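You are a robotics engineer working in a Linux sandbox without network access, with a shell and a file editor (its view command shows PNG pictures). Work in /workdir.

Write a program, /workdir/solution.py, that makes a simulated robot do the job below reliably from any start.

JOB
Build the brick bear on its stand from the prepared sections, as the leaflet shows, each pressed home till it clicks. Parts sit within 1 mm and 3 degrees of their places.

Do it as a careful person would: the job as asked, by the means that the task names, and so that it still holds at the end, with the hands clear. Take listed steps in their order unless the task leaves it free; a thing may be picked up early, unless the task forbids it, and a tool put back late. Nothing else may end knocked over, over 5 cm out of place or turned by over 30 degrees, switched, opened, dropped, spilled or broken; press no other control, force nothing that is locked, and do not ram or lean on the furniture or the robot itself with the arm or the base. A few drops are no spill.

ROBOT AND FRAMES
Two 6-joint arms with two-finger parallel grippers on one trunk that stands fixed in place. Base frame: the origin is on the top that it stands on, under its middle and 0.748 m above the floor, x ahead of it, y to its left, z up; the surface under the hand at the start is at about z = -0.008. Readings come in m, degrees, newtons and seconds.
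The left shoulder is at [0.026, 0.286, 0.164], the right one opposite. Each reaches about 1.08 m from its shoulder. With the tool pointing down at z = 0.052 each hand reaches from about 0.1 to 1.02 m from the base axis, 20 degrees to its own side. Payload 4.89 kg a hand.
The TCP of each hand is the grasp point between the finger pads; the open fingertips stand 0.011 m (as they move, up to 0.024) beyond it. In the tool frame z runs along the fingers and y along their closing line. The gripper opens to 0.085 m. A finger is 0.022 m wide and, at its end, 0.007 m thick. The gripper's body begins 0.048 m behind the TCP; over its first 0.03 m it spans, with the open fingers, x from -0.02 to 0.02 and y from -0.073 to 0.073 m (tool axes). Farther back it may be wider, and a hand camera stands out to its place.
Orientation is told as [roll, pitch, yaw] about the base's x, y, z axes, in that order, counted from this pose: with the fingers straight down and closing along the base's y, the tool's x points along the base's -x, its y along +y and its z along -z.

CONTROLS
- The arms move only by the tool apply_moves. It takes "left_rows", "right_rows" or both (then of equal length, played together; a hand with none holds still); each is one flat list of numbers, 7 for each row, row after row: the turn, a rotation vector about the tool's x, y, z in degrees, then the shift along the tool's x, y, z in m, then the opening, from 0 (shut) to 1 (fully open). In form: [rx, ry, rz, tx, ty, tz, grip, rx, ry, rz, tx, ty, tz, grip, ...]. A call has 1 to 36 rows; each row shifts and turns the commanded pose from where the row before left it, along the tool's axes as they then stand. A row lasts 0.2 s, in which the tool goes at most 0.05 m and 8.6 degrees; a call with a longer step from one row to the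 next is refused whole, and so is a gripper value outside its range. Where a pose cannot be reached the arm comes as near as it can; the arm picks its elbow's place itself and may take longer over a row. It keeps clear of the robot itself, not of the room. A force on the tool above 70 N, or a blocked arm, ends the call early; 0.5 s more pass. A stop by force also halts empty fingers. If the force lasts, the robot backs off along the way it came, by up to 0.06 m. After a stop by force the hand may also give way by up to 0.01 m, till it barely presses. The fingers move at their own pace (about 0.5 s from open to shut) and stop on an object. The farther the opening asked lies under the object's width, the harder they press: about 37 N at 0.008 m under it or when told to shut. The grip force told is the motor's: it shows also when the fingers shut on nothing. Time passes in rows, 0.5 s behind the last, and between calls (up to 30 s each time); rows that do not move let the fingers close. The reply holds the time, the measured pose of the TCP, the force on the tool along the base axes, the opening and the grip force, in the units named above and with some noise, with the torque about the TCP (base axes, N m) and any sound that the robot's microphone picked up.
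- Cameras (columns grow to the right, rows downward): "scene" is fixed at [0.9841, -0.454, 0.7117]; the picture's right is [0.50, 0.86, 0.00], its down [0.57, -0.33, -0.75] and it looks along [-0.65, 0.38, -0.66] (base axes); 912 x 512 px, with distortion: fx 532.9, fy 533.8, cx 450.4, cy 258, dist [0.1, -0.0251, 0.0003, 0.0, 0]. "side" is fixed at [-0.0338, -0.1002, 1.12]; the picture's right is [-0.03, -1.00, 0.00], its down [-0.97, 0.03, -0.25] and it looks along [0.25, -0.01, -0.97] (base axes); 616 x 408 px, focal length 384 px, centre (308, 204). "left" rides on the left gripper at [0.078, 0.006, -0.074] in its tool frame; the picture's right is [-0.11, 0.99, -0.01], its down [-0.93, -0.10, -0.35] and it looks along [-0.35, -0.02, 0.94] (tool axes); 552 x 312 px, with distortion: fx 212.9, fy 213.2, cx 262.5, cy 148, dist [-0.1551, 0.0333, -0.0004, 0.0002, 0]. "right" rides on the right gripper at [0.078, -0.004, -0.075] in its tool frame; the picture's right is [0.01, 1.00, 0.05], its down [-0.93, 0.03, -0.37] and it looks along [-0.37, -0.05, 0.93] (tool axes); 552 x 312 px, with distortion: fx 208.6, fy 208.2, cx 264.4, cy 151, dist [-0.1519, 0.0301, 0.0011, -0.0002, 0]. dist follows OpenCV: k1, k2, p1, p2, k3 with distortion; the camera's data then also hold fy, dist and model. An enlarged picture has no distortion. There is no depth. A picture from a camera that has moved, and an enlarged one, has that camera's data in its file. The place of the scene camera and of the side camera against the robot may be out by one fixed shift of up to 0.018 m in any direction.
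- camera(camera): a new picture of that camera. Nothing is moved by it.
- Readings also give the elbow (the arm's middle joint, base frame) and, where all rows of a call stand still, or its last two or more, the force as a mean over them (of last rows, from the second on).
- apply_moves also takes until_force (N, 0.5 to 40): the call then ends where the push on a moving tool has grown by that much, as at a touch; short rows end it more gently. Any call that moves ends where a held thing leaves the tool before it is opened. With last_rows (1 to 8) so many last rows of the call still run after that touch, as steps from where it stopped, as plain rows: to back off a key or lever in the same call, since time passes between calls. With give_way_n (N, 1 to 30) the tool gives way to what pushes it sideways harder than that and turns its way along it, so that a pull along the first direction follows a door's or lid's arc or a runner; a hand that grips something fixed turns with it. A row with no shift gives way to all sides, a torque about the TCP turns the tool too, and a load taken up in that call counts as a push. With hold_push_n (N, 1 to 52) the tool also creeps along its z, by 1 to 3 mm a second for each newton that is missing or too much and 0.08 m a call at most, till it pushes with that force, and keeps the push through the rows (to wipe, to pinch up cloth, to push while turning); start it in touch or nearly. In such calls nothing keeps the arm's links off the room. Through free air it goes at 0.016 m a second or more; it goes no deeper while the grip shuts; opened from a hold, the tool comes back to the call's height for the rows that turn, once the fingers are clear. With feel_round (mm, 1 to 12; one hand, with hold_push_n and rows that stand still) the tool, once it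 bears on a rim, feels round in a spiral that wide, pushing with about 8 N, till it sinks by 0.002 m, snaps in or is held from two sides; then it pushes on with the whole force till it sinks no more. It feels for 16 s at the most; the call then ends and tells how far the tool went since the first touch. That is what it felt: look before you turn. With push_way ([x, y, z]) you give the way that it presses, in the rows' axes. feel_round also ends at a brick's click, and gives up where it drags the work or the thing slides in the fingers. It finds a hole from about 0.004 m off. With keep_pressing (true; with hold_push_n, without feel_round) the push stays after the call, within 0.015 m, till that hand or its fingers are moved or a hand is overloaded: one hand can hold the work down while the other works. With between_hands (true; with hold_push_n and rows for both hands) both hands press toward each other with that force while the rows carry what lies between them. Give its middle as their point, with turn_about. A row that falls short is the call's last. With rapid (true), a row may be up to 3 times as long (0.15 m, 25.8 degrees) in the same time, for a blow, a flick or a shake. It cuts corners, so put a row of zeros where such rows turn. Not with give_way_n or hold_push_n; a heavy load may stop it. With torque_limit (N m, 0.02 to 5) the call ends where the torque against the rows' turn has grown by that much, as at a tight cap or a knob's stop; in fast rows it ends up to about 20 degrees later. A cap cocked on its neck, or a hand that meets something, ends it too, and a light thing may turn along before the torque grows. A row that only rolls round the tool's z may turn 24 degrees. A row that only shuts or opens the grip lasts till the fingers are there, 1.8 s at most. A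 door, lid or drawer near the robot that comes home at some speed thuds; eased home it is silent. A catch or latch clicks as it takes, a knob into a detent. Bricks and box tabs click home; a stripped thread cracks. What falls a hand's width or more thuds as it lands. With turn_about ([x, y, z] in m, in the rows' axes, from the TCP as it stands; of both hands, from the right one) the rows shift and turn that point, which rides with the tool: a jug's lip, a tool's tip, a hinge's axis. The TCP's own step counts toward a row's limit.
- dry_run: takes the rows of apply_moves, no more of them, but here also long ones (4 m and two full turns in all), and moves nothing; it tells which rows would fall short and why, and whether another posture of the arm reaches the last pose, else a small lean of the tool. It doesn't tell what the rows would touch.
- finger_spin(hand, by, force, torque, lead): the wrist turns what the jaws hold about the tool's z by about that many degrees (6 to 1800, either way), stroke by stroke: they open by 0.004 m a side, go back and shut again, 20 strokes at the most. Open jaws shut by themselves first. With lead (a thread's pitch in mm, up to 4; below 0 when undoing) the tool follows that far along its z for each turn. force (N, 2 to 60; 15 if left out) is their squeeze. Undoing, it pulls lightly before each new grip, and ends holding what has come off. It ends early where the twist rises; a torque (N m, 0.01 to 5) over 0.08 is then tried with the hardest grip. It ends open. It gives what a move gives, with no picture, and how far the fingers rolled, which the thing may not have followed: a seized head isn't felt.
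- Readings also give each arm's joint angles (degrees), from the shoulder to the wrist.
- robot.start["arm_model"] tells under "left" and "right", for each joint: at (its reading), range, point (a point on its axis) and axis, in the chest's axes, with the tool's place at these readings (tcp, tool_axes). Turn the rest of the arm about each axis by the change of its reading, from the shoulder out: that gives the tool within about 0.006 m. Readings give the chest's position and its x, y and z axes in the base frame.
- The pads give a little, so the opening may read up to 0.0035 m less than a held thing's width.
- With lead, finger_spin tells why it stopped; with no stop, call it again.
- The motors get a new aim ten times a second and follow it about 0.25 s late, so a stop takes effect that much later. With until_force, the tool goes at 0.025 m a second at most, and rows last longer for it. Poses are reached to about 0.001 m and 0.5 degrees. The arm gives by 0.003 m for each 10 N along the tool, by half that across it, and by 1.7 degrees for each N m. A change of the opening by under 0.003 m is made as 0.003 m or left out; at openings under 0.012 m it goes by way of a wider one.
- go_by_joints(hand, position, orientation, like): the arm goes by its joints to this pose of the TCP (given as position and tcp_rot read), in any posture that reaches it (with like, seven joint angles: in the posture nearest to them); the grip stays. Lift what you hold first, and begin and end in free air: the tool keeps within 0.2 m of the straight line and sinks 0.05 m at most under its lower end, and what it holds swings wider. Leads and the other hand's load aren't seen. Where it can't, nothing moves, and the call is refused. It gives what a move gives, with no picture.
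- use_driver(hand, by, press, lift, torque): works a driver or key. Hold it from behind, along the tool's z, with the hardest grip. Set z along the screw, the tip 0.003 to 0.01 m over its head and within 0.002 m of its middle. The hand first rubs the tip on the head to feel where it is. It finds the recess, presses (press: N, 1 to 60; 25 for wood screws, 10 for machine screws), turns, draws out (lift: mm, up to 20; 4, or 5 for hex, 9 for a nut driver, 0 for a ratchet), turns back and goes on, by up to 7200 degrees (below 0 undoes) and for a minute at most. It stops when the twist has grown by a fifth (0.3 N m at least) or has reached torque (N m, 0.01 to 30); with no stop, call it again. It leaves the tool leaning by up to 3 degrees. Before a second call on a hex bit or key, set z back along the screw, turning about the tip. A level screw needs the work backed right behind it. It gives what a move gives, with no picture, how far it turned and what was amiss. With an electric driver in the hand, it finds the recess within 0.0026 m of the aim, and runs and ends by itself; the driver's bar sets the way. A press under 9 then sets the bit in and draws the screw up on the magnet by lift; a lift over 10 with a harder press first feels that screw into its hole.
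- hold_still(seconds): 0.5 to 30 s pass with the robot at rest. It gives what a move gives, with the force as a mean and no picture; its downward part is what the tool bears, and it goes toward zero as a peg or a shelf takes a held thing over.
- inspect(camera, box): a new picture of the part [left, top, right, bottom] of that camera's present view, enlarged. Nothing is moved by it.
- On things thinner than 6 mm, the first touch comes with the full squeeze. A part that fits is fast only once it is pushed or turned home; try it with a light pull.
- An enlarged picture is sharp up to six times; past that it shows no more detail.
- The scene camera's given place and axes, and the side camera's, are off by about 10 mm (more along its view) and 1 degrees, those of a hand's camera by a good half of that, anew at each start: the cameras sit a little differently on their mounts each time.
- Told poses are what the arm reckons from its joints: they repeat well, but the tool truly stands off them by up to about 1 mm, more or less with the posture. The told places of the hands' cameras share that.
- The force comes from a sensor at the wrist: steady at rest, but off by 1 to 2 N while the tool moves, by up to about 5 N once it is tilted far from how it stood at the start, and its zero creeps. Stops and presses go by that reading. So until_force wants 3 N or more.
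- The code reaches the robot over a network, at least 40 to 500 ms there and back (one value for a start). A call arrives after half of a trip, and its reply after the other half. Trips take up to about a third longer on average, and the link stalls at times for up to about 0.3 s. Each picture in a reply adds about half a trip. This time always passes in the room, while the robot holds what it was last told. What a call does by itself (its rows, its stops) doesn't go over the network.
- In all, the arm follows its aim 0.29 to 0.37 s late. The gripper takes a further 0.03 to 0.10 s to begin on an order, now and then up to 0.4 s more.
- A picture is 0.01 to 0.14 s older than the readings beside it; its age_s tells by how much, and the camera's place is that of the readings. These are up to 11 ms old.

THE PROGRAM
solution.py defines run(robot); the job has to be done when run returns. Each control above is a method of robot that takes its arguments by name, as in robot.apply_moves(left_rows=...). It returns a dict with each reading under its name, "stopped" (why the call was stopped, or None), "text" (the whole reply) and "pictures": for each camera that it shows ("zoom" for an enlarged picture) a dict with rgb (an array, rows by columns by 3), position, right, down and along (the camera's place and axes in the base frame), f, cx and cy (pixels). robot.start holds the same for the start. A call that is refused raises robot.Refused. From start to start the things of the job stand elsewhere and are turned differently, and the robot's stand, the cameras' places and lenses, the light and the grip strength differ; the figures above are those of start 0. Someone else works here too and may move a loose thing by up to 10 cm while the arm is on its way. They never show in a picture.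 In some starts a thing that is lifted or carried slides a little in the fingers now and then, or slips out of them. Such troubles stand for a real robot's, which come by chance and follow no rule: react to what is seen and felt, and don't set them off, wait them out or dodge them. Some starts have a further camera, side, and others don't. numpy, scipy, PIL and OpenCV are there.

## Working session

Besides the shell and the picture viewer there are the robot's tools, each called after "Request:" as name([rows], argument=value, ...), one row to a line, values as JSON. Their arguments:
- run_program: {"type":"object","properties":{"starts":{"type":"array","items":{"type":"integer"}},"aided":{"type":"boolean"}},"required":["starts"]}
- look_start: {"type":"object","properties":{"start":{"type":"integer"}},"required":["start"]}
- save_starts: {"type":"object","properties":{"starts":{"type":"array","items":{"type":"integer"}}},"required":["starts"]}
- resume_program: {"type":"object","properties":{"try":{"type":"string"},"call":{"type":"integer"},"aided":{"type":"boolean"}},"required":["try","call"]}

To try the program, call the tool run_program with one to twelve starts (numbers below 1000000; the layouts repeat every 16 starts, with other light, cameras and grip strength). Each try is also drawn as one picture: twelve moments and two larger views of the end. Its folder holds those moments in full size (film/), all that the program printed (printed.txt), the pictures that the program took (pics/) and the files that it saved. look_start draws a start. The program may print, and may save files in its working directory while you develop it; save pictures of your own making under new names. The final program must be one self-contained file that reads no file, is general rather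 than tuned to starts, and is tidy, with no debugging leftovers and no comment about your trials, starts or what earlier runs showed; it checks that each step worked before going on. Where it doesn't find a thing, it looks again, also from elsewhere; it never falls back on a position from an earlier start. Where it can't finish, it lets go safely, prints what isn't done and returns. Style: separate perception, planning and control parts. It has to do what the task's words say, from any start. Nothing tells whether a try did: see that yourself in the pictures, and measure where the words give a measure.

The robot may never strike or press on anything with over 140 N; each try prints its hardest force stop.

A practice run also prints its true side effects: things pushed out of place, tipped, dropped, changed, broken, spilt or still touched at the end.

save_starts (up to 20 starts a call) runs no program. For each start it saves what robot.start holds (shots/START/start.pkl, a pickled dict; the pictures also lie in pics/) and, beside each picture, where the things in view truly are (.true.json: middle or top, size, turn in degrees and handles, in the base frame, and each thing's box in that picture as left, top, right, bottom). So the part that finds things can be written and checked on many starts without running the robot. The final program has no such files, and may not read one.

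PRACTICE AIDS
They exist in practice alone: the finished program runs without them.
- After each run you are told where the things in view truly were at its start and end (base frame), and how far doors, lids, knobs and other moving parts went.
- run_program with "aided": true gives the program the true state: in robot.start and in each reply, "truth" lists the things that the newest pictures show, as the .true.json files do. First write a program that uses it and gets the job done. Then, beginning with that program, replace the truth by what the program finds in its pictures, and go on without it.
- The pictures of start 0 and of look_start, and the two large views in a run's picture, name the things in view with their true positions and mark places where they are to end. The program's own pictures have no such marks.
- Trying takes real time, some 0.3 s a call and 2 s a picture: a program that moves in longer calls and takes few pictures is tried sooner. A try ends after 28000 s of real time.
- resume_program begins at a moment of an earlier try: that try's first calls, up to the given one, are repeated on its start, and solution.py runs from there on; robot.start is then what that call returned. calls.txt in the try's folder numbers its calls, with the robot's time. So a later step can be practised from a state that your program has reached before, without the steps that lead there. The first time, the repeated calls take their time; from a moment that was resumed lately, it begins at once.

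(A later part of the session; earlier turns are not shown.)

```bash
cd /workdir && wc src/*.py && cat src/g_hand.py
```

```text
  134   449  3952 src/a_geom.py
  188  1202  9718 src/b_model.py
  238  1428 12094 src/c_fit.py
  222  1525 12382 src/d_find.py
  125   835  6452 src/e_arm.py
  308  1867 15516 src/f_plan.py
  223  1093  9879 src/g_hand.py
  167   774  7840 src/h_look.py
  306  1593 15192 src/i_build.py
 1911 10766 93025 total


# ======================================================================================
# Control: one hand
# ======================================================================================

MAX_ROWS = 36
STIFFNESS = 2.8 / MM


class Setback(Exception):
    """A step did not go as planned; it may be tried again."""


class Microphone:
    """Counts the joints that have clicked shut since the last finished step, less those that have popped open."""
    clicks = 0

    def listen(self, reading):
        heard = reading.get("heard") or ""
        self.clicks += heard.count("click") - heard.count("pop")


def zoom_box(lens, camera, points, margin):
    """The part of a camera's picture that holds the points with a margin round them."""
    seen = transform(inverse(camera), points)
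    pixels, border = lens.project(seen), margin * lens.focal[0] / max(seen[:, 2].mean(), 0.05)
    low, high = pixels.min(axis=0) - border, pixels.max(axis=0) + border
    half = lens.size / 2 * np.clip(((high - low) / lens.size).max(), 1 / 6, 0.98)
    middle = np.clip((low + high) / 2, half + 0.01, lens.size - half - 0.01)
    return [float(value) for value in (*(middle - half), *(middle + half))]


class FixedCamera:
    def __init__(self, robot, name):
        self.robot, self.name, self.mount = robot, name, Mount()
        self.first = View(robot.start["pictures"][name], self.mount)

    def look(self, points=None, margin=8 * MM):
        if points is None:
            return View(self.robot.camera(camera=self.name)["pictures"][self.name], self.mount)
        box = zoom_box(self.first.lens, self.first.pose, points, margin)
        return View(self.robot.inspect(camera=self.name, box=box)["pictures"]["zoom"], self.mount)


class Hand:
    """An arm with its gripper and camera. The load's pose is kept in the tool's axes."""

    def __init__(self, robot, side, scene, microphone):
        self.robot, self.side, self.reading, self.microphone = robot, side, robot.start, microphone
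        self.linkage, self.mount = Linkage(robot.start, side), Mount()
        self.plan = Planner(self, scene)
        self.aim, self.opening, self.load = self.pose, FULL_OPENING, None
        self.trail, self.parked, self.level = [], False, None
        picture = robot.start["pictures"][side]
        self.lens, self.bracket = Lens(picture), inverse(self.pose) @ told_pose(picture)

    @property
    def pose(self):
        rotation = turn("xyz", self.reading[self.side + "_tcp_rot"]) @ np.diag([-1.0, 1.0, -1.0])
        return frame(self.reading[self.side + "_position"], rotation)

    @property
    def width(self):
        return self.reading[self.side + "_gripper_width"]

    @property
    def force(self):
        return np.array(self.reading.get(self.side + "_mean force", self.reading[self.side + "_ft_force"]))

    def rows(self, poses):
        rows = []
        for before, after in zip([self.aim] + poses, poses):
            change = inverse(before) @ after
            rows += [*to_rotvec(change[:3, :3]), *change[:3, 3], np.clip(self.opening / FULL_OPENING, 0, 1)]
        return {self.side + "_rows": [float(value) for value in rows]}

    def reaches(self, route, then):
        stride = len(route) // (MAX_ROWS - len(then)) + 1
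        try:
            reply = self.robot.dry_run(**self.rows(route[::-stride][::-1] + then))
        except self.robot.Refused:
            return False
        return "every row is in reach" in reply["text"]

    def send(self, poses, **options):
        """Plays one call, and tells why it stopped early."""
        self.reading = self.robot.apply_moves(**self.rows(poses), **options)
        self.microphone.listen(self.reading)
        self.aim, self.parked = self.pose if self.reading["stopped"] else poses[-1], False
        return self.reading["stopped"]

    def follow(self, poses, rest=3):
        """Goes through free air, comes to rest, and draws the aim toward where the tool truly is."""
        self.trail, poses = [self.aim] + poses, poses + poses[-1:] * rest
        for first in range(0, len(poses), MAX_ROWS):
            if stopped := self.send(poses[first:first + MAX_ROWS]):
                raise Setback(f"the {self.side} arm was stopped: {stopped}")
        distance, angle = gap(self.aim, self.pose)
        share = 1.0 if distance > 1.3 * MM or angle > 0.7 else 0.25
        miss = inverse(self.aim) @ self.pose
        self.aim = self.aim @ frame(share * miss[:3, 3], from_rotvec(share * to_rotvec(miss[:3, :3])))
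        if distance > 0.015 or angle > 5:
            raise Setback(f"the {self.side} arm fell short")

    def move(self, pose, pace=0.04, rest=2):
        self.follow(self.linkage.way(self.aim, pose, pace), rest)

    def feel_to(self, pose, pace, force):
        """Goes toward a pose and tells whether something was touched on the way."""
        poses = self.linkage.way(self.aim, pose, pace) + [pose]
        return any(self.send(poses[first:first + MAX_ROWS], until_force=force)
                   for first in range(0, len(poses), MAX_ROWS))

    def set_opening(self, opening):
        self.opening = min(opening, FULL_OPENING)
        self.send([self.aim] * 3)

    def release(self):
        self.set_opening(self.width + 8 * MM)
        self.load = None

    def look(self, points=None, margin=8 * MM):
        """The camera's whole view, or an enlarged one that holds the points."""
        if points is None:
            picture = self.robot.camera(camera=self.side)["pictures"][self.side]
        else:
            box = zoom_box(self.lens, self.pose @ self.bracket @ self.mount.error, points, margin)
            picture = self.robot.inspect(camera=self.side, box=box)["pictures"]["zoom"]
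        tool = told_pose(picture) @ inverse(self.bracket)
        screens = [(grown(finger_boxes(self.width), 0.5 * MM if self.mount.gauged else 6 * MM), tool)]
        if self.load:
            screens.append((grown(self.load.shape.boxes, 1.5 * MM), tool @ self.load.pose))
        return View(picture, self.mount, screens, tool)

    def check_load(self):
        """Looks how the load sits in the fingers now, and tells whether it has stayed where it was."""
        load, self.load = self.load, None
        view = self.look(transform(self.pose, load.corners), 6 * MM)
        self.load = Thing(load.shape, fit_in_hand(view, load.shape, load.pose))
        distance, angle = gap(load.pose, self.load.pose)
        return distance < 1.8 * MM and angle < 2.5


class Touch:
    """Works a hand down toward a target pose in small steps, by the force at its wrist."""

    def __init__(self, hand, target):
        self.hand, self.target, self.zero = hand, target, np.zeros(3)

    @property
    def offset(self):
        return self.hand.pose[:3, 3] - self.target[:3, 3]

    @property
    def force(self):
        return self.hand.force - self.zero

    @property
    def clicked(self):
        return self.hand.microphone.clicks > 0

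    def go(self, aim):
        if stopped := self.hand.send([aim] * 4):
            raise Setback(f"the {self.hand.side} arm was stopped: {stopped}")

    def hover(self, pose):
        """Goes to a pose just above the work, takes out the arm's miss and zeroes the force."""
        hand = self.hand
        self.go(hand.aim)
        self.zero = hand.force
        hand.move(pose, 0.01)
        miss = to_rotvec(pose[:3, :3] @ hand.pose[:3, :3].T)
        self.go(frame(hand.aim[:3, 3] + pose[:3, 3] - hand.pose[:3, 3], from_rotvec(miss / 2) @ hand.aim[:3, :3]))
        self.go(hand.aim)
        if self.force[2] > 2.5:
            raise Setback("something was felt too early")
        self.zero = hand.force

    def push(self, depth):
        """One step down, giving way to what pushes sideways."""
        self.go(shifted(self.hand.aim, np.append(0.7 * self.force[:2] / STIFFNESS, -depth)))

    def bear(self):
        while self.force[2] < 2.0:
            if self.offset[2] < -5 * MM or self.hand.pose[2, 3] - self.hand.aim[2, 3] > 8 * MM:
                raise Setback("nothing was felt under the hand")
            self.push(2 * MM if 5 * MM < self.offset[2] < 16 * MM else MM)

    def press(self, enough):
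        """Presses until the force is enough for how far the tool has sunk, and eases off again."""
        start, top = self.hand.aim, self.offset[2]
        for _ in range(14):
            if self.force[2] > enough(top - self.offset[2]):
                break
            self.push(2 * MM)
        self.go(raised(start, self.offset[2] - top))

    def find_studs(self, strength, free_axes):
        """Slides the load to and fro under a light push until the studs hold it and it sinks onto them."""
        self.bear()
        level, centres = self.offset[2], []
        heading = np.degrees(np.arctan2(-self.offset[1], -self.offset[0]))
        promising = True
        for slide in range(24):
            if self.clicked or promising and level < 4.5 * MM:
                if slide:
                    self.push(0)
                    strength = min(strength + 1.5, 30)
                self.press(lambda sunk: 0 if self.clicked or sunk > 1.4 * MM
                           else strength if slide or sunk > 0.25 * MM else 7.5)
                if self.clicked or level - self.offset[2] > 0.9 * MM:
                    return True
            aim = self.hand.aim
            centres.append(aim[:3, 3] - self.offset + self.force / STIFFNESS)
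            spot = np.mean(centres, axis=0) + (1.2 + 0.03 * slide) * MM * turn("z", heading + 137 * slide)[:, 0]
            self.go(frame((*spot[:2], aim[2, 3]), aim[:3, :3]))
            held = np.linalg.norm(free_axes @ self.force) > 0.6 * self.force[2] + 0.5
            self.bear()
            if self.offset[2] < level - 3 * MM:
                level, held = self.offset[2], True
            promising = held or self.offset[2] < level - 0.35 * MM
        return self.clicked
```

```bash
cd /workdir && cat src/i_build.py
```

```text
# ======================================================================================
# Control: building
# ======================================================================================

ATTEMPTS = 8


class Builder:
    def __init__(self, robot):
        self.robot, self.crew = robot, Crew(robot)
        self.scene = self.crew.scene

    def seating_hands(self):
        """The hands that have the stand well within their range, the one at work first."""
        stretch = {hand: hand.linkage.stretch(self.scene.bear.middle) for hand in self.crew.busy_first()}
        return [hand for hand in stretch if stretch[hand] <= max(min(stretch.values()), 0.18)]

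    def seaters(self, step):
        """Brings in each hand that can seat a section, with its grasps; one at full stretch only if no other can."""
        handy, found = self.seating_hands(), False
        for hand in dict.fromkeys(handy + self.crew.hands):
            if hand in handy or not found:
                self.crew.use(hand)
                if grasps := hand.plan.seat_grasps(step):
                    found = True
                    yield hand, grasps

    def look_at_face(self, hand, head):
        """Tells the front of the upright head from its back, by a look at whichever of them can be seen."""
        for askew, back, side in itertools.product((0, 25, -25), (0.04, 0.0), (90, -90)):
            pose = tool_down(head.middle + (0, 0, 0.11), yaw_of(head.pose) + side + askew) @ frame((back, 0, 0))
            if hand.plan.sees(pose, head) and (route := hand.plan.route(pose)):
                hand.follow(route)
                body = self.locate(hand, head)
                facing = head_by_its_eyes(body.views[0], body.pose)
                head.pose = body.pose if facing is None else facing
                if facing is not None:
                    return True
        return False

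    def locate(self, hand, part):
        """Measures a part that should be in the hand's view, and looks round for it if it is gone."""
        crew, shape = self.crew, part.shape
        if body := crew.examine(hand, part):
            return body
        self.scene.parts.remove(part)
        count = len(self.scene.loose(shape))
        crew.search(crew.around(part.middle), lambda: len(self.scene.loose(shape)) > count, fallen=shape)
        raise Setback(f"the {shape.name} is not where it was")

    def pick_up(self, hand, grasps, part, planned):
        """Takes a part by the one of the grasps that comes nearest to the planned pose of the tool."""
        crew, shape = self.crew, part.shape
        crew.go(hand, raised(planned, HOVER))
        pose = self.locate(hand, part).pose
        part.pose = turned(pose, 180) if shape is HEAD and part.upright and gap(pose, part.pose)[1] > 90 else pose
        grasp, tool = min(((grasp, pose @ grasp.tool) for grasp in grasps for pose in part.like_poses()),
                          key=lambda option: np.dot(gap(option[1], planned), (1, MM)))
        distance, angle = gap(tool, planned)
        opening = hand.plan.opening_for(tool, grasp.width)
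        if distance > 0.015 or angle > 12 or not opening:
            raise Setback(f"the {shape.name} lies otherwise than was planned for")
        hand.opening = opening
        hand.move(raised(tool, HOVER - 0.015))
        if hand.feel_to(tool, 5 * MM, 8):
            crew.rise(hand)
            crew.search(crew.around(part.middle), lambda: True)
            raise Setback(f"the fingers met something on their way to the {shape.name}")
        hand.send([tool] * 2)
        miss = inverse(hand.pose) @ tool
        hand.set_opening(0)
        if abs(hand.width - grasp.width) > 3 * MM:
            hand.set_opening(opening)
            raise Setback(f"the fingers did not close well on the {shape.name}")
        self.scene.parts.remove(part)
        centred = frame(miss[:3, 3] * (1, 0, 1), turn("y", to_rotvec(miss[:3, :3])[1]))
        hand.load = Thing(shape, centred @ inverse(grasp.tool))
        hand.move(raised(tool, HOVER), 0.015, rest=0)

    def put_down(self, hand):
        avoid = [hand.aim[:3, 3]]
        for _ in range(3):
            hand.check_load()
            tool = hand.plan.put_down(avoid)
            if tool is None:
                break
            self.crew.go(hand, raised(tool, HOVER))
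            if not hand.feel_to(raised(tool, 12 * MM), 5 * MM, 6):
                hand.feel_to(raised(tool, -4 * MM), 1 * MM, 4)
                if hand.width < 3 * MM:
                    raise Setback(f"the {hand.load.shape.name} slipped out of the fingers")
                self.scene.parts.append(settled(Thing(hand.load.shape, hand.pose @ hand.load.pose), self.scene.level))
                hand.release()
                self.crew.rise(hand)
                return
            hand.move(raised(tool, HOVER), 0.015)
            avoid.append(tool[:3, 3])
        raise Setback(f"no free spot was found for the {hand.load.shape.name}")

    def ferry(self, parts):
        """Takes one of the parts with either hand and stands it on a roomy spot that both can reach."""
        pairs = sorted(itertools.product(self.crew.hands, parts),
                       key=lambda pair: pair[0].linkage.stretch(pair[1].middle) + 0.1 * pair[0].parked)
        for hand, part in pairs:
            self.crew.use(hand)
            grasps = moving_grasps(part)
            if choice := hand.plan.pick([part], grasps):
                self.pick_up(hand, grasps, *choice)
                self.put_down(hand)
                return True
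        return False

    def will_be_awkward(self, part):
        """Whether no seating hand will get at a part once the bear has grown up to its step."""
        index = max(index for index, step in enumerate(STEPS) if step.shape is part.shape)
        plans = [Planner(hand, self.scene.before_step(index)) for hand in self.seating_hands()]
        return not any(plan.pick([part], plan.seat_grasps(STEPS[index])) for plan in plans)

    def bring_awkward_parts(self, judged):
        """Moves the parts that would later be hard to get at, while the bear is not yet in the way."""
        self.crew.use(None)
        awkward = [part for part in self.scene.parts if part not in judged and self.will_be_awkward(part)]
        judged.update(part for part in self.scene.parts if part not in awkward)
        for part in awkward:
            self.ferry([part])

    def fetch(self, step):
        """The hand that holds the step's section, ready to seat it."""
        crew, scene = self.crew, self.scene
        for _ in range(4):
            if not scene.loose(step.shape):
                crew.find_part(step.shape, crew.busy_first()[0].aim[:3, 3])
            parts = scene.loose(step.shape)
            hand = None
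            for hand, grasps in self.seaters(step):
                ready = [part for part in parts
                         if part.upright and (part.shape is not HEAD or self.look_at_face(hand, part))]
                if choice := hand.plan.pick(ready, grasps):
                    self.pick_up(hand, grasps, *choice)
                    return hand
            neighbours = [other for other in scene.parts if other not in parts
                          and any(np.linalg.norm(other.middle - part.middle) < 0.1 for part in parts)]
            if not hand or not (self.ferry(parts) or self.ferry(neighbours)):
                break
        raise Setback(f"no hand can take the {step.shape.name} to its seat")

    def sight_seat(self, hand, step):
        """Carries the load to above the bear and measures both; gives the pose where the load belongs."""
        top = Assembly([(shape, place) for shape, place in self.scene.bear.shape.members
                        if place[2, 3] + shape.high[2] > step.place[2, 3] - 0.015])
        for needed in (0.62, 0.55, 0.48):
            bear = self.scene.bear
            self.crew.go(hand, hand.plan.seat_poses(step, hand.load.pose)[0])
            if not hand.check_load():
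                raise Setback(f"the {step.shape.name} slid in the fingers")
            view = hand.look(transform(bear.pose, top.corners))
            spread = [2 * MM, 2 * MM, 0.5 * MM, 0.1, 0.1, 2]
            body = fit_edges([Body(top, bear.pose, spread, [view], pivot=step.place[:3, 3])], 4 * MM)
            if body.support > needed:
                bear.pose = frame((*body.pose[:2, 3], self.scene.level), turn("z", yaw_of(body.pose)))
                return body.pose @ step.place
            self.crew.find_bear(self.crew.around(bear.middle))
        raise Setback("the seat could not be made out")

    def insert(self, hand, step, goal):
        """Lowers the load onto its seat and tells whether it found the studs."""
        shape, to_tool = step.shape, inverse(hand.load.pose)
        above = raised(goal, self.scene.bear.shape.high[2] - step.place[2, 3] + 0.02)
        outward = frame((MM * (shape is ARM), 0, 0))
        entry = 3.5 * MM + EAR.high[2] * (shape is HAT)
        hand.move(above @ outward @ outward @ to_tool, 0.02)
        if hand.feel_to(raised(goal, entry + 4 * MM) @ outward @ outward @ to_tool, 4 * MM, 5):
            raise Setback(f"the {shape.name} met something above its seat")
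        if not hand.check_load():
            raise Setback(f"the {shape.name} slid in the fingers")
        touch = Touch(hand, goal @ to_tool)
        touch.hover(raised(goal, entry) @ outward @ to_tool)
        free_axes = goal[:3, 1:2].T if shape in (ARM, HAT) else goal[:3, :2].T
        if touch.find_studs(17 if shape in (HIP, CHEST, SCARF, HEAD) else 9, free_axes):
            return True
        hand.move(at_height(hand.aim, (above @ to_tool)[2, 3]), 5 * MM)
        return False

    def tamp(self, hand, step):
        """Presses a section home from above with shut fingers; tells whether it clicked and lies as low as it should."""
        shape, overhangs = step.shape, step.shape in OVERHANGS
        spot = transform(self.scene.bear.pose @ step.place, OVERHANGS.get(shape, (0, 0, shape.high[2])))
        tool = raised(tool_down(spot, yaw_of(hand.aim)), tip_reach(0))
        hand.move(at_height(hand.aim, max(tool[2, 3] + 7 * MM, hand.aim[2, 3])), 0.012, rest=0)
        hand.move(at_height(tool, hand.aim[2, 3]), rest=1)
        hand.set_opening(0)
        if hand.width > 3 * MM:
            hand.release()
            self.crew.rise(hand)
            return False
        touch = Touch(hand, tool)
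        touch.hover(raised(tool, 4.5 * MM))
        touch.bear()
        firm, most = (15, 26) if overhangs else (24, 42)
        touch.press(lambda sunk: firm if touch.clicked else most)
        low = -2 * MM < touch.offset[2] < 2.8 * MM
        self.crew.rise(hand)
        return touch.clicked and low

    def view_section(self, hand, step):
        """The fit of a section near its place on the bear and how far it is off that place, or None."""
        bear, roll = self.scene.bear, hand.linkage.roll(hand.aim)
        part = Thing(step.shape, bear.pose @ step.place)
        under = Assembly([(shape, place) for shape, place in bear.shape.members if place is not step.place
                          and -0.015 < place[2, 3] + shape.high[2] - step.place[2, 3] < 0.03])
        others = [(shape.boxes, bear.pose @ place) for shape, place in bear.shape.members if place is not step.place]
        for change in (0, 90, -90):
            rolls = roll + change + np.array([0, 180, 30, -30])
            if route := hand.plan.viewpoint(part.middle, bear.corners[:, 2].max() + 0.04, rolls):
                hand.follow(route)
                view = hand.look(part.corners, 20 * MM)
                fingers = view.screens
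                view.screens = fingers + others + [(grown(step.shape.boxes, MM), part.pose)]
                seat = fit_edges([Body(under, bear.pose, [MM, MM, 0.3 * MM, 0.1, 0.1, 0.5], [view])], 2 * MM)
                view.screens = fingers + others
                body = fit_edges([Body(step.shape, part.pose, [2 * MM] * 3 + [1, 1, 3], [view])], 3 * MM)
                if body.support > 0.55:
                    return body, gap(seat.pose @ step.place, body.pose)
        return None

    def press_home(self, hand, step):
        """Lets go of a section that sits on its studs, presses it home and makes sure that it is."""
        scene, done = self.scene, self.crew.done
        hand.release()
        scene.bear.shape = bear_after(done + 1)
        if self.tamp(hand, step):
            return
        seen = self.view_section(hand, step)
        if seen and seen[1][0] < 1.1 * MM and seen[1][1] < 2.5:
            return
        scene.bear.shape = bear_after(done)
        if seen:
            scene.parts.append(Thing(step.shape, seen[0].pose))
        raise Setback(f"the {step.name} did not go home")

    def build(self, step):
        self.scene.bear.shape = bear_after(self.crew.done)
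        hand = self.fetch(step)
        try:
            if not any(self.insert(hand, step, self.sight_seat(hand, step)) for _ in range(2)):
                raise Setback(f"the {step.name} did not find its studs")
        except Setback:
            if self.crew.microphone.clicks <= 0:
                raise
        self.press_home(hand, step)
        self.crew.done += 1
        self.crew.microphone.clicks = 0

    def let_go(self):
        """Gets the hands clear of the work, and stands what they hold on the table."""
        for hand in self.crew.hands:
            if hand.parked:
                continue
            if hand.load and hand.width < 3 * MM:
                shape, hand.load = hand.load.shape, None
                count = len(self.scene.loose(shape))
                self.crew.rise(hand)
                self.crew.search(self.crew.around(hand.aim[:3, 3]), lambda: len(self.scene.loose(shape)) > count,
                                 fallen=shape)
            self.crew.rise(hand)
            if hand.load:
                self.put_down(hand)

    def persist(self, action, *arguments):
        """Does an action, and begins it anew with empty hands after a setback."""
        for attempt in range(ATTEMPTS):
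            try:
                if attempt:
                    self.let_go()
                return action(*arguments)
            except (Setback, self.robot.Refused) as setback:
                print(f"Setback: {setback}.")
        raise Setback("there were too many setbacks in a row")

    def work(self):
        crew = self.crew
        self.persist(crew.survey)
        for hand in crew.busy_first():
            self.persist(crew.gauge, hand)
        with suppress(Setback):
            self.persist(self.bring_awkward_parts, set())
        for step in STEPS:
            self.persist(self.build, step)
            print(f"The {step.name} is home.")

    def withdraw(self):
        self.let_go()
        self.crew.use(None)


def run(robot):
    builder = Builder(robot)
    for stage in (builder.work, lambda: builder.persist(builder.withdraw)):
        try:
            stage()
        except Setback as setback:
            print(f"Giving up: {setback}.")
    missing = [step.name for step in STEPS[builder.crew.done:]]
    print(f"Not done: {', '.join(missing)}." if missing else "The bear is built.")
```

```bash
cd /workdir && cat src/a_geom.py src/b_model.py src/h_look.py
```

```text
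"""Builds the brick bear on its stand with two arms and their hand cameras.

The file has five parts: geometry, the model of the bear, perception, planning and control.
Lengths are in metres, angles in degrees, and poses are 4 x 4 matrices in the base frame.
"""
import itertools
from contextlib import suppress
from dataclasses import dataclass
from functools import cached_property, lru_cache

import cv2
import numpy as np
from scipy.spatial import ConvexHull
from scipy.spatial.transform import Rotation

MM = 0.001
DOWN = np.array([0, 0, -1.0])


# ======================================================================================
# Geometry
# ======================================================================================

def frame(position=(0, 0, 0), rotation=None):
    pose = np.eye(4)
    pose[:3, 3] = position
    if rotation is not None:
        pose[:3, :3] = rotation
    return pose


def turn(axis, angle):
    return Rotation.from_euler(axis, angle, degrees=True).as_matrix()


def from_rotvec(vector):
    return Rotation.from_rotvec(vector, degrees=True).as_matrix()


def to_rotvec(rotation):
    return Rotation.from_matrix(rotation).as_rotvec(degrees=True)


def inverse(pose):
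    return frame(-pose[:3, :3].T @ pose[:3, 3], pose[:3, :3].T)


def transform(pose, points):
    return np.asarray(points) @ pose[:3, :3].T + pose[:3, 3]


def shifted(pose, shift):
    return frame(pose[:3, 3] + shift, pose[:3, :3])


def raised(pose, height):
    return shifted(pose, (0, 0, height))


def at_height(pose, height):
    return raised(pose, height - pose[2, 3])


def turned(pose, angle, axis="z"):
    """The pose, turned about one of its own axes."""
    return pose @ frame(rotation=turn(axis, angle))


def wrap(angle):
    return (angle + 180.0) % 360.0 - 180.0


def yaw_of(pose):
    return np.degrees(np.arctan2(pose[1, 0], pose[0, 0]))


def tilt_of(pose):
    return angle_between(pose[:3, 2], -DOWN)


def unit(vectors):
    return vectors / np.maximum(np.linalg.norm(vectors, axis=-1, keepdims=True), 1e-12)


def angle_between(a, b):
    return np.degrees(np.arccos(np.clip(np.dot(a, b), -1, 1)))


def tipping(direction):
    """The least rotation that makes a direction point down."""
    return Rotation.align_vectors(DOWN, direction)[0].as_matrix()


def gap(a, b):
    """The distance and the angle between two poses."""
    return np.linalg.norm(a[:3, 3] - b[:3, 3]), np.linalg.norm(to_rotvec(a[:3, :3].T @ b[:3, :3]))


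def box_corners(boxes):
    """The corners of boxes that are given as (low corner, high corner)."""
    return np.array([corner for box in boxes for corner in itertools.product(*np.transpose(box))])


def box_surfaces(boxes, pace):
    """Points all over the faces of the boxes, no more than a pace apart."""
    points = []
    for box in boxes:
        lines = [np.linspace(low, high, int((high - low) / pace) + 2) for low, high in np.transpose(box)]
        grid = np.array(list(itertools.product(*lines)))
        points.append(grid[(np.isclose(grid, box[0]) | np.isclose(grid, box[1])).any(axis=1)])
    return np.vstack(points)


def grown(boxes, margin):
    return np.asarray(boxes) + [[-margin], [margin]]


def box_distance(points, low, high):
    return np.linalg.norm(np.maximum(np.maximum(low - points, points - high), 0), axis=-1)


def hidden(points, eye, solids):
    """Which of the points are hidden from the eye by one of the solids, each given as (boxes, pose)."""
    result = np.zeros(len(points), bool)
    for boxes, pose in solids:
        local = transform(inverse(pose), points)[:, None]
        ray = transform(inverse(pose), eye) - local
        ray = np.where(np.abs(ray) < 1e-9, 1e-9, ray)
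        a, b = (boxes[:, 0] - local) / ray, (boxes[:, 1] - local) / ray
        enter = np.maximum(np.minimum(a, b).max(axis=2), 0)
        leave = np.minimum(np.maximum(a, b).min(axis=2), 1)
        result |= (leave > enter).any(axis=1)
    return result


# ======================================================================================
# The bear, as the leaflet shows it
# ======================================================================================

PITCH, COURSE, STUD_HEIGHT, STUD_RADIUS = 8 * MM, 6.4 * MM, 1.7 * MM, 2.4 * MM
COLOURS = ".wrbgtnkop"  # none, white, red, blue, green, tan, brown, black, orange, pink


class Shape:
    """A solid of coloured cells. Its front faces -y and its origin lies in its underside."""

    def __init__(self, name, cells, lines, symmetry=1, bevel=0.15 * MM, studs=()):
        self.name, self.symmetry, self.sharp = name, symmetry, bevel < 0.25 * MM
        self.cells, self.lines, self.members = cells, lines, [(self, np.eye(4))]
        self.low = np.array([line[0] for line in lines])
        self.high = np.array([line[-1] for line in lines])
        self.middle = (self.low + self.high) / 2
        self.radius = np.linalg.norm(self.high - self.low) / 2
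        self.boxes = self._boxes()
        self.corners = np.unique(box_corners(self.boxes), axis=0)
        self.faces, self.face_normals, self.face_colours = map(np.array, zip(*self._faces(studs)))
        points, self.tangents, self.sides, self.side_colours, self.convex = map(
            np.array, zip(*self._edges(), *self._stud_rims(studs)))
        outward = self.sides.sum(axis=1)
        self.points = points - outward * np.where(self.convex, bevel, 0.0)[:, None]
        self.probes = points + 0.2 * MM * outward

    @classmethod
    def of_bricks(cls, name, courses, back, symmetry=1):
        """Courses run from the bottom up and their rows from the back (at y = back studs) to the front."""
        cells = np.array([[[COLOURS.index(c) for c in row] for row in course.split()[::-1]]
                          for course in courses]).T
        nx, ny, nz = cells.shape
        lines = [(np.arange(nx + 1) - nx / 2) * PITCH, (np.arange(ny + 1) - ny + back) * PITCH,
                 np.arange(nz + 1) * COURSE]
        return cls(name, cells, lines, symmetry)

    @cached_property
    def skin(self):
        return box_surfaces(self.boxes, 2 * MM)

    @cached_property
    def footings(self):
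        """The directions, in its own axes, that can point down while it lies at rest."""
        cells = np.argwhere(self.cells)
        levers = self.corners - np.mean([self._node(index) for index in (*cells, *cells + 1)], axis=0)
        normals = unit(np.unique(np.round(ConvexHull(self.corners).equations[:, :3], 4), axis=0))
        nudges = 0.1 * np.array(list(itertools.product((-1, 0, 1), repeat=3)))
        return np.array([normal for normal in normals
                         if (unit(normal + nudges) @ levers.T).max(axis=1).min() > (levers @ normal).max() - 1e-6])

    def _colour(self, index):
        inside = all(0 <= i < n for i, n in zip(index, self.cells.shape))
        return self.cells[tuple(index)] if inside else 0

    def _node(self, index):
        return np.array([line[i] for line, i in zip(self.lines, index)])

    def _boxes(self):
        left, boxes = self.cells > 0, []
        while left.any():
            low = np.argwhere(left)[0]
            high = low + 1
            for axis in (2, 1, 0):
                while high[axis] < left.shape[axis]:
                    high[axis] += 1
                    if not self.cells[tuple(map(slice, low, high))].all():
                        high[axis] -= 1
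                        break
            left[tuple(map(slice, low, high))] = False
            boxes.append((self._node(low), self._node(high)))
        return np.array(boxes)

    def _faces(self, studs):
        step = np.eye(3, dtype=int)
        for index, axis, sign in itertools.product(np.argwhere(self.cells), range(3), (-1, 1)):
            if not self._colour(index + sign * step[axis]):
                base, u, v = index + (sign > 0) * step[axis], step[axis - 1], step[axis - 2]
                yield [self._node(base + d) for d in (0, u, u + v, v)], sign * step[axis], self._colour(index)
        for stud in studs:
            square = np.array([(-1, -1, 0), (1, -1, 0), (1, 1, 0), (-1, 1, 0)]) * 0.9 * STUD_RADIUS
            yield stud + square, step[2], COLOURS.index("o")

    def _edges(self):
        """Points on every crease and colour border, with the two faces that meet there."""
        step = np.eye(3, dtype=int)
        for axis in range(3):
            u, v = step[axis - 1], step[axis - 2]
            ring = [0 * u, -u, -u - v, -v]
            for node in map(np.array, np.ndindex(*(self.cells.shape + u + v))):
                colours = [self._colour(node + d) for d in ring]
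                faces = [(ring[j % 4] - ring[i], colours[i]) for i in range(4) for j in (i - 1, i + 1)
                         if colours[i] and not colours[j % 4]]
                if len(faces) != 2:
                    continue
                normals, face_colours = zip(*faces)
                if (normals[0] == normals[1]).all() and face_colours[0] == face_colours[1]:
                    continue
                a, b = self._node(node), self._node(node + step[axis])
                count = int(np.linalg.norm(b - a) / (2.6 * MM))
                for k in range(count):
                    yield (a + (b - a) * (k + 0.5) / count, step[axis], normals, face_colours,
                           np.count_nonzero(colours) == 1)

    @staticmethod
    def _stud_rims(studs):
        for stud, angle in itertools.product(studs, range(0, 360, 45)):
            radial, tangent, up = turn("z", angle).T
            yield stud + STUD_RADIUS * radial, tangent, (up, up), (COLOURS.index("o"), COLOURS.index("w")), False


class Assembly:
    """Shapes that are joined, each with its place. It can be looked for like a single shape."""
    name, symmetry = "bear", 1

    def __init__(self, members):
        self.members = members
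        self.corners = np.vstack([transform(place, shape.corners) for shape, place in members])
        self.faces = np.vstack([transform(place, shape.faces) for shape, place in members])
        self.face_normals = np.vstack([shape.face_normals @ place[:3, :3].T for shape, place in members])
        self.face_colours = np.concatenate([shape.face_colours for shape, _ in members])
        self.boxes = np.vstack([np.sort(transform(place, shape.boxes), axis=1) for shape, place in members])
        self.low, self.high = self.corners.min(axis=0), self.corners.max(axis=0)
        self.middle = (self.low + self.high) / 2


def rounded(colour, width, depth, front=None):
    """A course without its four corner cells, with a front row of its own if one is given."""
    end = "." + colour * (width - 2) + "."
    return " ".join([end] + [colour * width] * (depth - 2) + [front or end])


def make_stand():
    cells = np.full((3, 3, 1), COLOURS.index("w"))
    cells[1, 1, 0] = COLOURS.index("r")
    lines = [np.array(line) * MM for line in ((-64, -24, 24, 64), (-48, -46, -38, 48), (0, 16))]
    studs = [np.array((x, y, 16.8)) * MM for x in (-28, -20, 20, 28) for y in (-4, 4)]
    return Shape("stand", cells, lines, bevel=0.35 * MM, studs=studs)


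STAND = make_stand()
BOOT = Shape.of_bricks("boot", ["wwww " * 5 + ".ww.", "rrrr " * 5 + ".rr.",
                                "rrrr " * 4 + "rwwr ....", "rrrr " * 4 + ".... ...."], back=2)
LEG = Shape.of_bricks("leg", [rounded("b", 4, 4)] * 3, back=2, symmetry=4)
HIP = Shape.of_bricks("hip piece", [rounded("b", 10, 6)] * 2 + [rounded("k", 10, 6, ".kkkookkk.")], back=3)
CHEST = Shape.of_bricks("chest piece", [rounded("r", 10, 6), rounded("r", 10, 6, ".rrrwwrrr.")] * 2, back=3)
SCARF = Shape.of_bricks("scarf", [rounded("g", 6, 6) + " ...gg.", rounded("g", 6, 6) + " ......"], back=3)
ARM = Shape.of_bricks("arm", ["rrrr rrrr"] * 2 + ["..rr ..rr"] * 2 + ["..ww ..ww", "..tt ..tt"], back=1)
HEAD = Shape.of_bricks("head", ["..tttt.. " + ".tttttt. " * 4 + "..tttt.. ........",
                                rounded("t", 8, 6, ".twwwwt.") + " ...ww...",
                                rounded("t", 8, 6, ".twwwwt.") + " ...kk...",
                                rounded("t", 8, 6) + " ........",
                                rounded("t", 8, 6, ".tkttkt.") + " ........",
                                rounded("t", 8, 6) + " ........",
                                "........ " + rounded("t", 8, 4) + " ........ ........"], back=3)
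EAR = Shape.of_bricks("ear", ["nnn nnn", "npn npn", "nnn nnn"], back=1, symmetry=2)
HAT = Shape.of_bricks("hat", ["wwww " * 4, "rrrr " * 4, rounded("r", 4, 4), ".... .ww. .ww. ...."],
                      back=2, symmetry=4)


@dataclass(eq=False)
class Step:
    """One section and its place on the stand."""
    name: str
    shape: Shape
    place: np.ndarray


def step(name, shape, studs_right, course, yaw=0):
    return Step(name, shape, frame((studs_right * PITCH, 0, STAND.high[2] + course * COURSE), turn("z", yaw)))


STEPS = [step("first boot", BOOT, -3, 0), step("second boot", BOOT, 3, 0),
         step("first leg", LEG, -3, 4), step("second leg", LEG, 3, 4),
         step("hip piece", HIP, 0, 7), step("chest piece", CHEST, 0, 10), step("scarf", SCARF, 0, 14),
         step("first arm", ARM, -5, 14, 180), step("second arm", ARM, 5, 14),
         step("head", HEAD, 0, 16),
         step("first ear", EAR, -3.5, 23, 180), step("second ear", EAR, 3.5, 23),
         step("hat", HAT, 0, 23)]
# Turns after which a section looks much the same, though it would then sit the wrong way round.
MISTAKABLE = {HIP: (180,), CHEST: (180,), HEAD: (180,), SCARF: (90, 180, 270)}


def bear_after(count):
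    """The stand with the sections of the first steps on it."""
    return Assembly(STAND.members + [(step.shape, step.place) for step in STEPS[:count]])



# ======================================================================================
# Control: moving about and looking
# ======================================================================================

# Where the left hand looks over the table from, as x, y and the side its camera is on; the right mirrors them.
STATIONS = [(0.42, 0.15, 180), (0.22, -0.1, 0)]
MORE_STATIONS = [(0.42, -0.12, 180), (0.3, -0.05, 90), (0.33, 0.1, -90), (0.42, 0.2, 30), (0.48, 0.4, 180)]
SURVEY_HEIGHT, PARK_HEIGHT = 0.34, 0.55


class Crew:
    """The two hands, of which one works at a time, and what they have seen."""

    def __init__(self, robot):
        self.scene, self.microphone, self.done = Scene(), Microphone(), 0
        self.hands = [Hand(robot, side, self.scene, self.microphone) for side in ("left", "right")]
        self.fixed = [FixedCamera(robot, name) for name in ("side", "scene") if name in robot.start["pictures"]]

    def go(self, hand, pose):
        route = hand.plan.route(pose)
        if not route:
            raise Setback(f"the {hand.side} arm has no free way")
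        hand.follow(route)

    def rise(self, hand):
        """Goes straight up until the hand has room to open wide."""
        height = next((height for height in np.arange(0, 0.2, 0.02)
                       if hand.plan.clear([raised(hand.aim, height - 0.01)], 10 * MM, FULL_OPENING)
                       and hand.plan.clear([raised(hand.aim, height - 0.01)], 10 * MM)), HOVER)
        hand.move(raised(hand.aim, height), 0.015, rest=0)
        if not hand.load:
            hand.opening = FULL_OPENING

    def park(self, hand):
        if not hand.parked:
            linkage = hand.linkage
            position = linkage.around_base(0.3, 135 * linkage.outward, PARK_HEIGHT)
            pose = linkage.pose(position, np.clip(linkage.roll(hand.aim), -150, 150))
            if hand.trail and not hand.plan.route(pose) and hand.plan.clear(hand.trail, 2 * MM):
                hand.follow(linkage.way(hand.aim, hand.trail[-1]) + hand.trail[::-1])
            self.go(hand, pose)
            hand.parked = True

    def use(self, hand):
        for other in self.hands:
            if other is not hand:
                self.park(other)
        if hand and hand.level is not None:
            self.scene.relevel(hand.level)

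    def busy_first(self):
        return sorted(self.hands, key=lambda hand: hand.parked)

    def at_stations(self, stations):
        for hand in self.busy_first():
            self.use(hand)
            side = hand.linkage.outward
            for x, y, facing in stations:
                if route := hand.plan.route(tool_down((x, side * y, SURVEY_HEIGHT), side * facing)):
                    hand.follow(route)
                    yield hand

    def around(self, point):
        hand = self.busy_first()[0]
        roll = hand.linkage.roll(hand.aim)
        for change in (0, 120, 240):
            if route := hand.plan.viewpoint(point, 0.28, roll + change + np.array([0, 30, -30])):
                hand.follow(route)
                yield hand

    def everywhere(self):
        yield from self.at_stations(STATIONS)
        yield from self.at_stations(MORE_STATIONS)
        self.use(None)
        yield from self.fixed

    def scan(self, camera, doubted=(), fallen=None):
        """Has a closer look at everything in a camera's view that the scene does not explain."""
        scene, view, tried = self.scene, camera.look(), []
        if not scene.leaflet and view.pose[0, 2] > 0.2 and (ends := find_leaflet_foot(view, scene.level)) is not None:
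            scene.note_leaflet(view, ends)
        shapes = [bear_after(self.done), *dict.fromkeys(step.shape for step in STEPS[self.done:])]
        for _ in range(24):
            spots = [spot for spot in strange_spots(view, scene.level, scene.solids(8 * MM, doubted))
                     if all(np.linalg.norm(spot - other) > 0.02 for other in tried)]
            if not spots:
                break
            tried.append(spots[0])
            close = camera.look(spots[:1], 0.09)
            if body := identify(close, spots[0], shapes) or fallen and identify(close, spots[0], [fallen], True):
                scene.note(body)

    def search(self, cameras, found, **options):
        for camera in cameras:
            self.scan(camera, **options)
            if found():
                return True
        return False

    def survey(self):
        def complete():
            wanted = [step.shape for step in STEPS]
            return scene.bear and scene.leaflet and all(len(scene.loose(s)) >= wanted.count(s) for s in wanted)

        scene = self.scene
        for hand in self.hands:
            if not hand.parked:
                hand.move(at_height(hand.aim, max(hand.aim[2, 3], SURVEY_HEIGHT + 0.02)))
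        if not complete() and not self.search(self.everywhere(), complete) and not scene.bear:
            raise Setback("the stand was not found")

    def find_bear(self, cameras):
        old = self.scene.bear
        if not self.search(cameras, lambda: self.scene.bear is not old, doubted=[old]):
            raise Setback("the stand was not found again")

    def find_part(self, shape, near):
        cameras = itertools.chain(self.around(near), self.everywhere())
        if not self.search(cameras, lambda: self.scene.loose(shape), fallen=shape):
            raise Setback(f"no loose {shape.name} was found")

    def examine(self, hand, thing):
        """Looks closely at a thing that is meant to be in the hand's view, and fits it there."""
        view = hand.look(thing.corners, 18 * MM if hand.mount.gauged else 30 * MM)
        view.screens += self.scene.solids(without=[thing])
        spot = view.onto_level(view.project(thing.middle), thing.corners[:, 2].min())
        return identify(view, spot, [thing.shape], not thing.upright) or confirm(view, spot, thing.shape, thing.pose)

    def touch_table(self, hand):
        for spot in self.scene.free_spots()[:40:2]:
            over = hand.linkage.pose(spot + (0, 0, tip_reach(0) + 0.02), 0)
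            if hand.linkage.stretch(spot) < 0.2 and hand.plan.clear([over], 0.025, 0) and hand.plan.route(over):
                hand.opening = 0
                self.go(hand, raised(over, 0.04))
                if not hand.feel_to(over, 5 * MM, 6) and hand.feel_to(raised(over, -0.04), 1.2 * MM, 4):
                    hand.level = hand.pose[2, 3] - tip_reach(0)
                hand.move(raised(over, 0.05), 0.02)
                hand.opening = FULL_OPENING
                if hand.level is not None:
                    return
        raise Setback(f"the {hand.side} hand did not find the table")

    def gauge(self, hand):
        """Finds the table's level by touch, and the camera's mount from several views of one thing."""
        scene = self.scene
        self.use(hand)
        if hand.level is None:
            self.touch_table(hand)
        scene.relevel(hand.level)
        scene.regauge()
        things = sorted([scene.bear, *scene.parts],
                        key=lambda thing: hand.linkage.stretch(thing.middle) - 6 * thing.shape.high[0])
        for thing in things[:4]:
            sightings = []
            for roll, height in ((0, 0.25), (-120, 0.11), (0, 0.08), (120, 0.11)):
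                if route := hand.plan.viewpoint(thing.middle, scene.level + height, roll + np.array([0, 30, -30])):
                    hand.follow(route)
                    if body := self.examine(hand, thing):
                        sightings.append(body)
                        thing = scene.note(body)
            if len(sightings) > 2 and (body := gauge_mount(hand.mount, sightings, scene.level)):
                scene.regauge()
                scene.note(body)
                return
        raise Setback(f"the {hand.side} camera could not be gauged")
```

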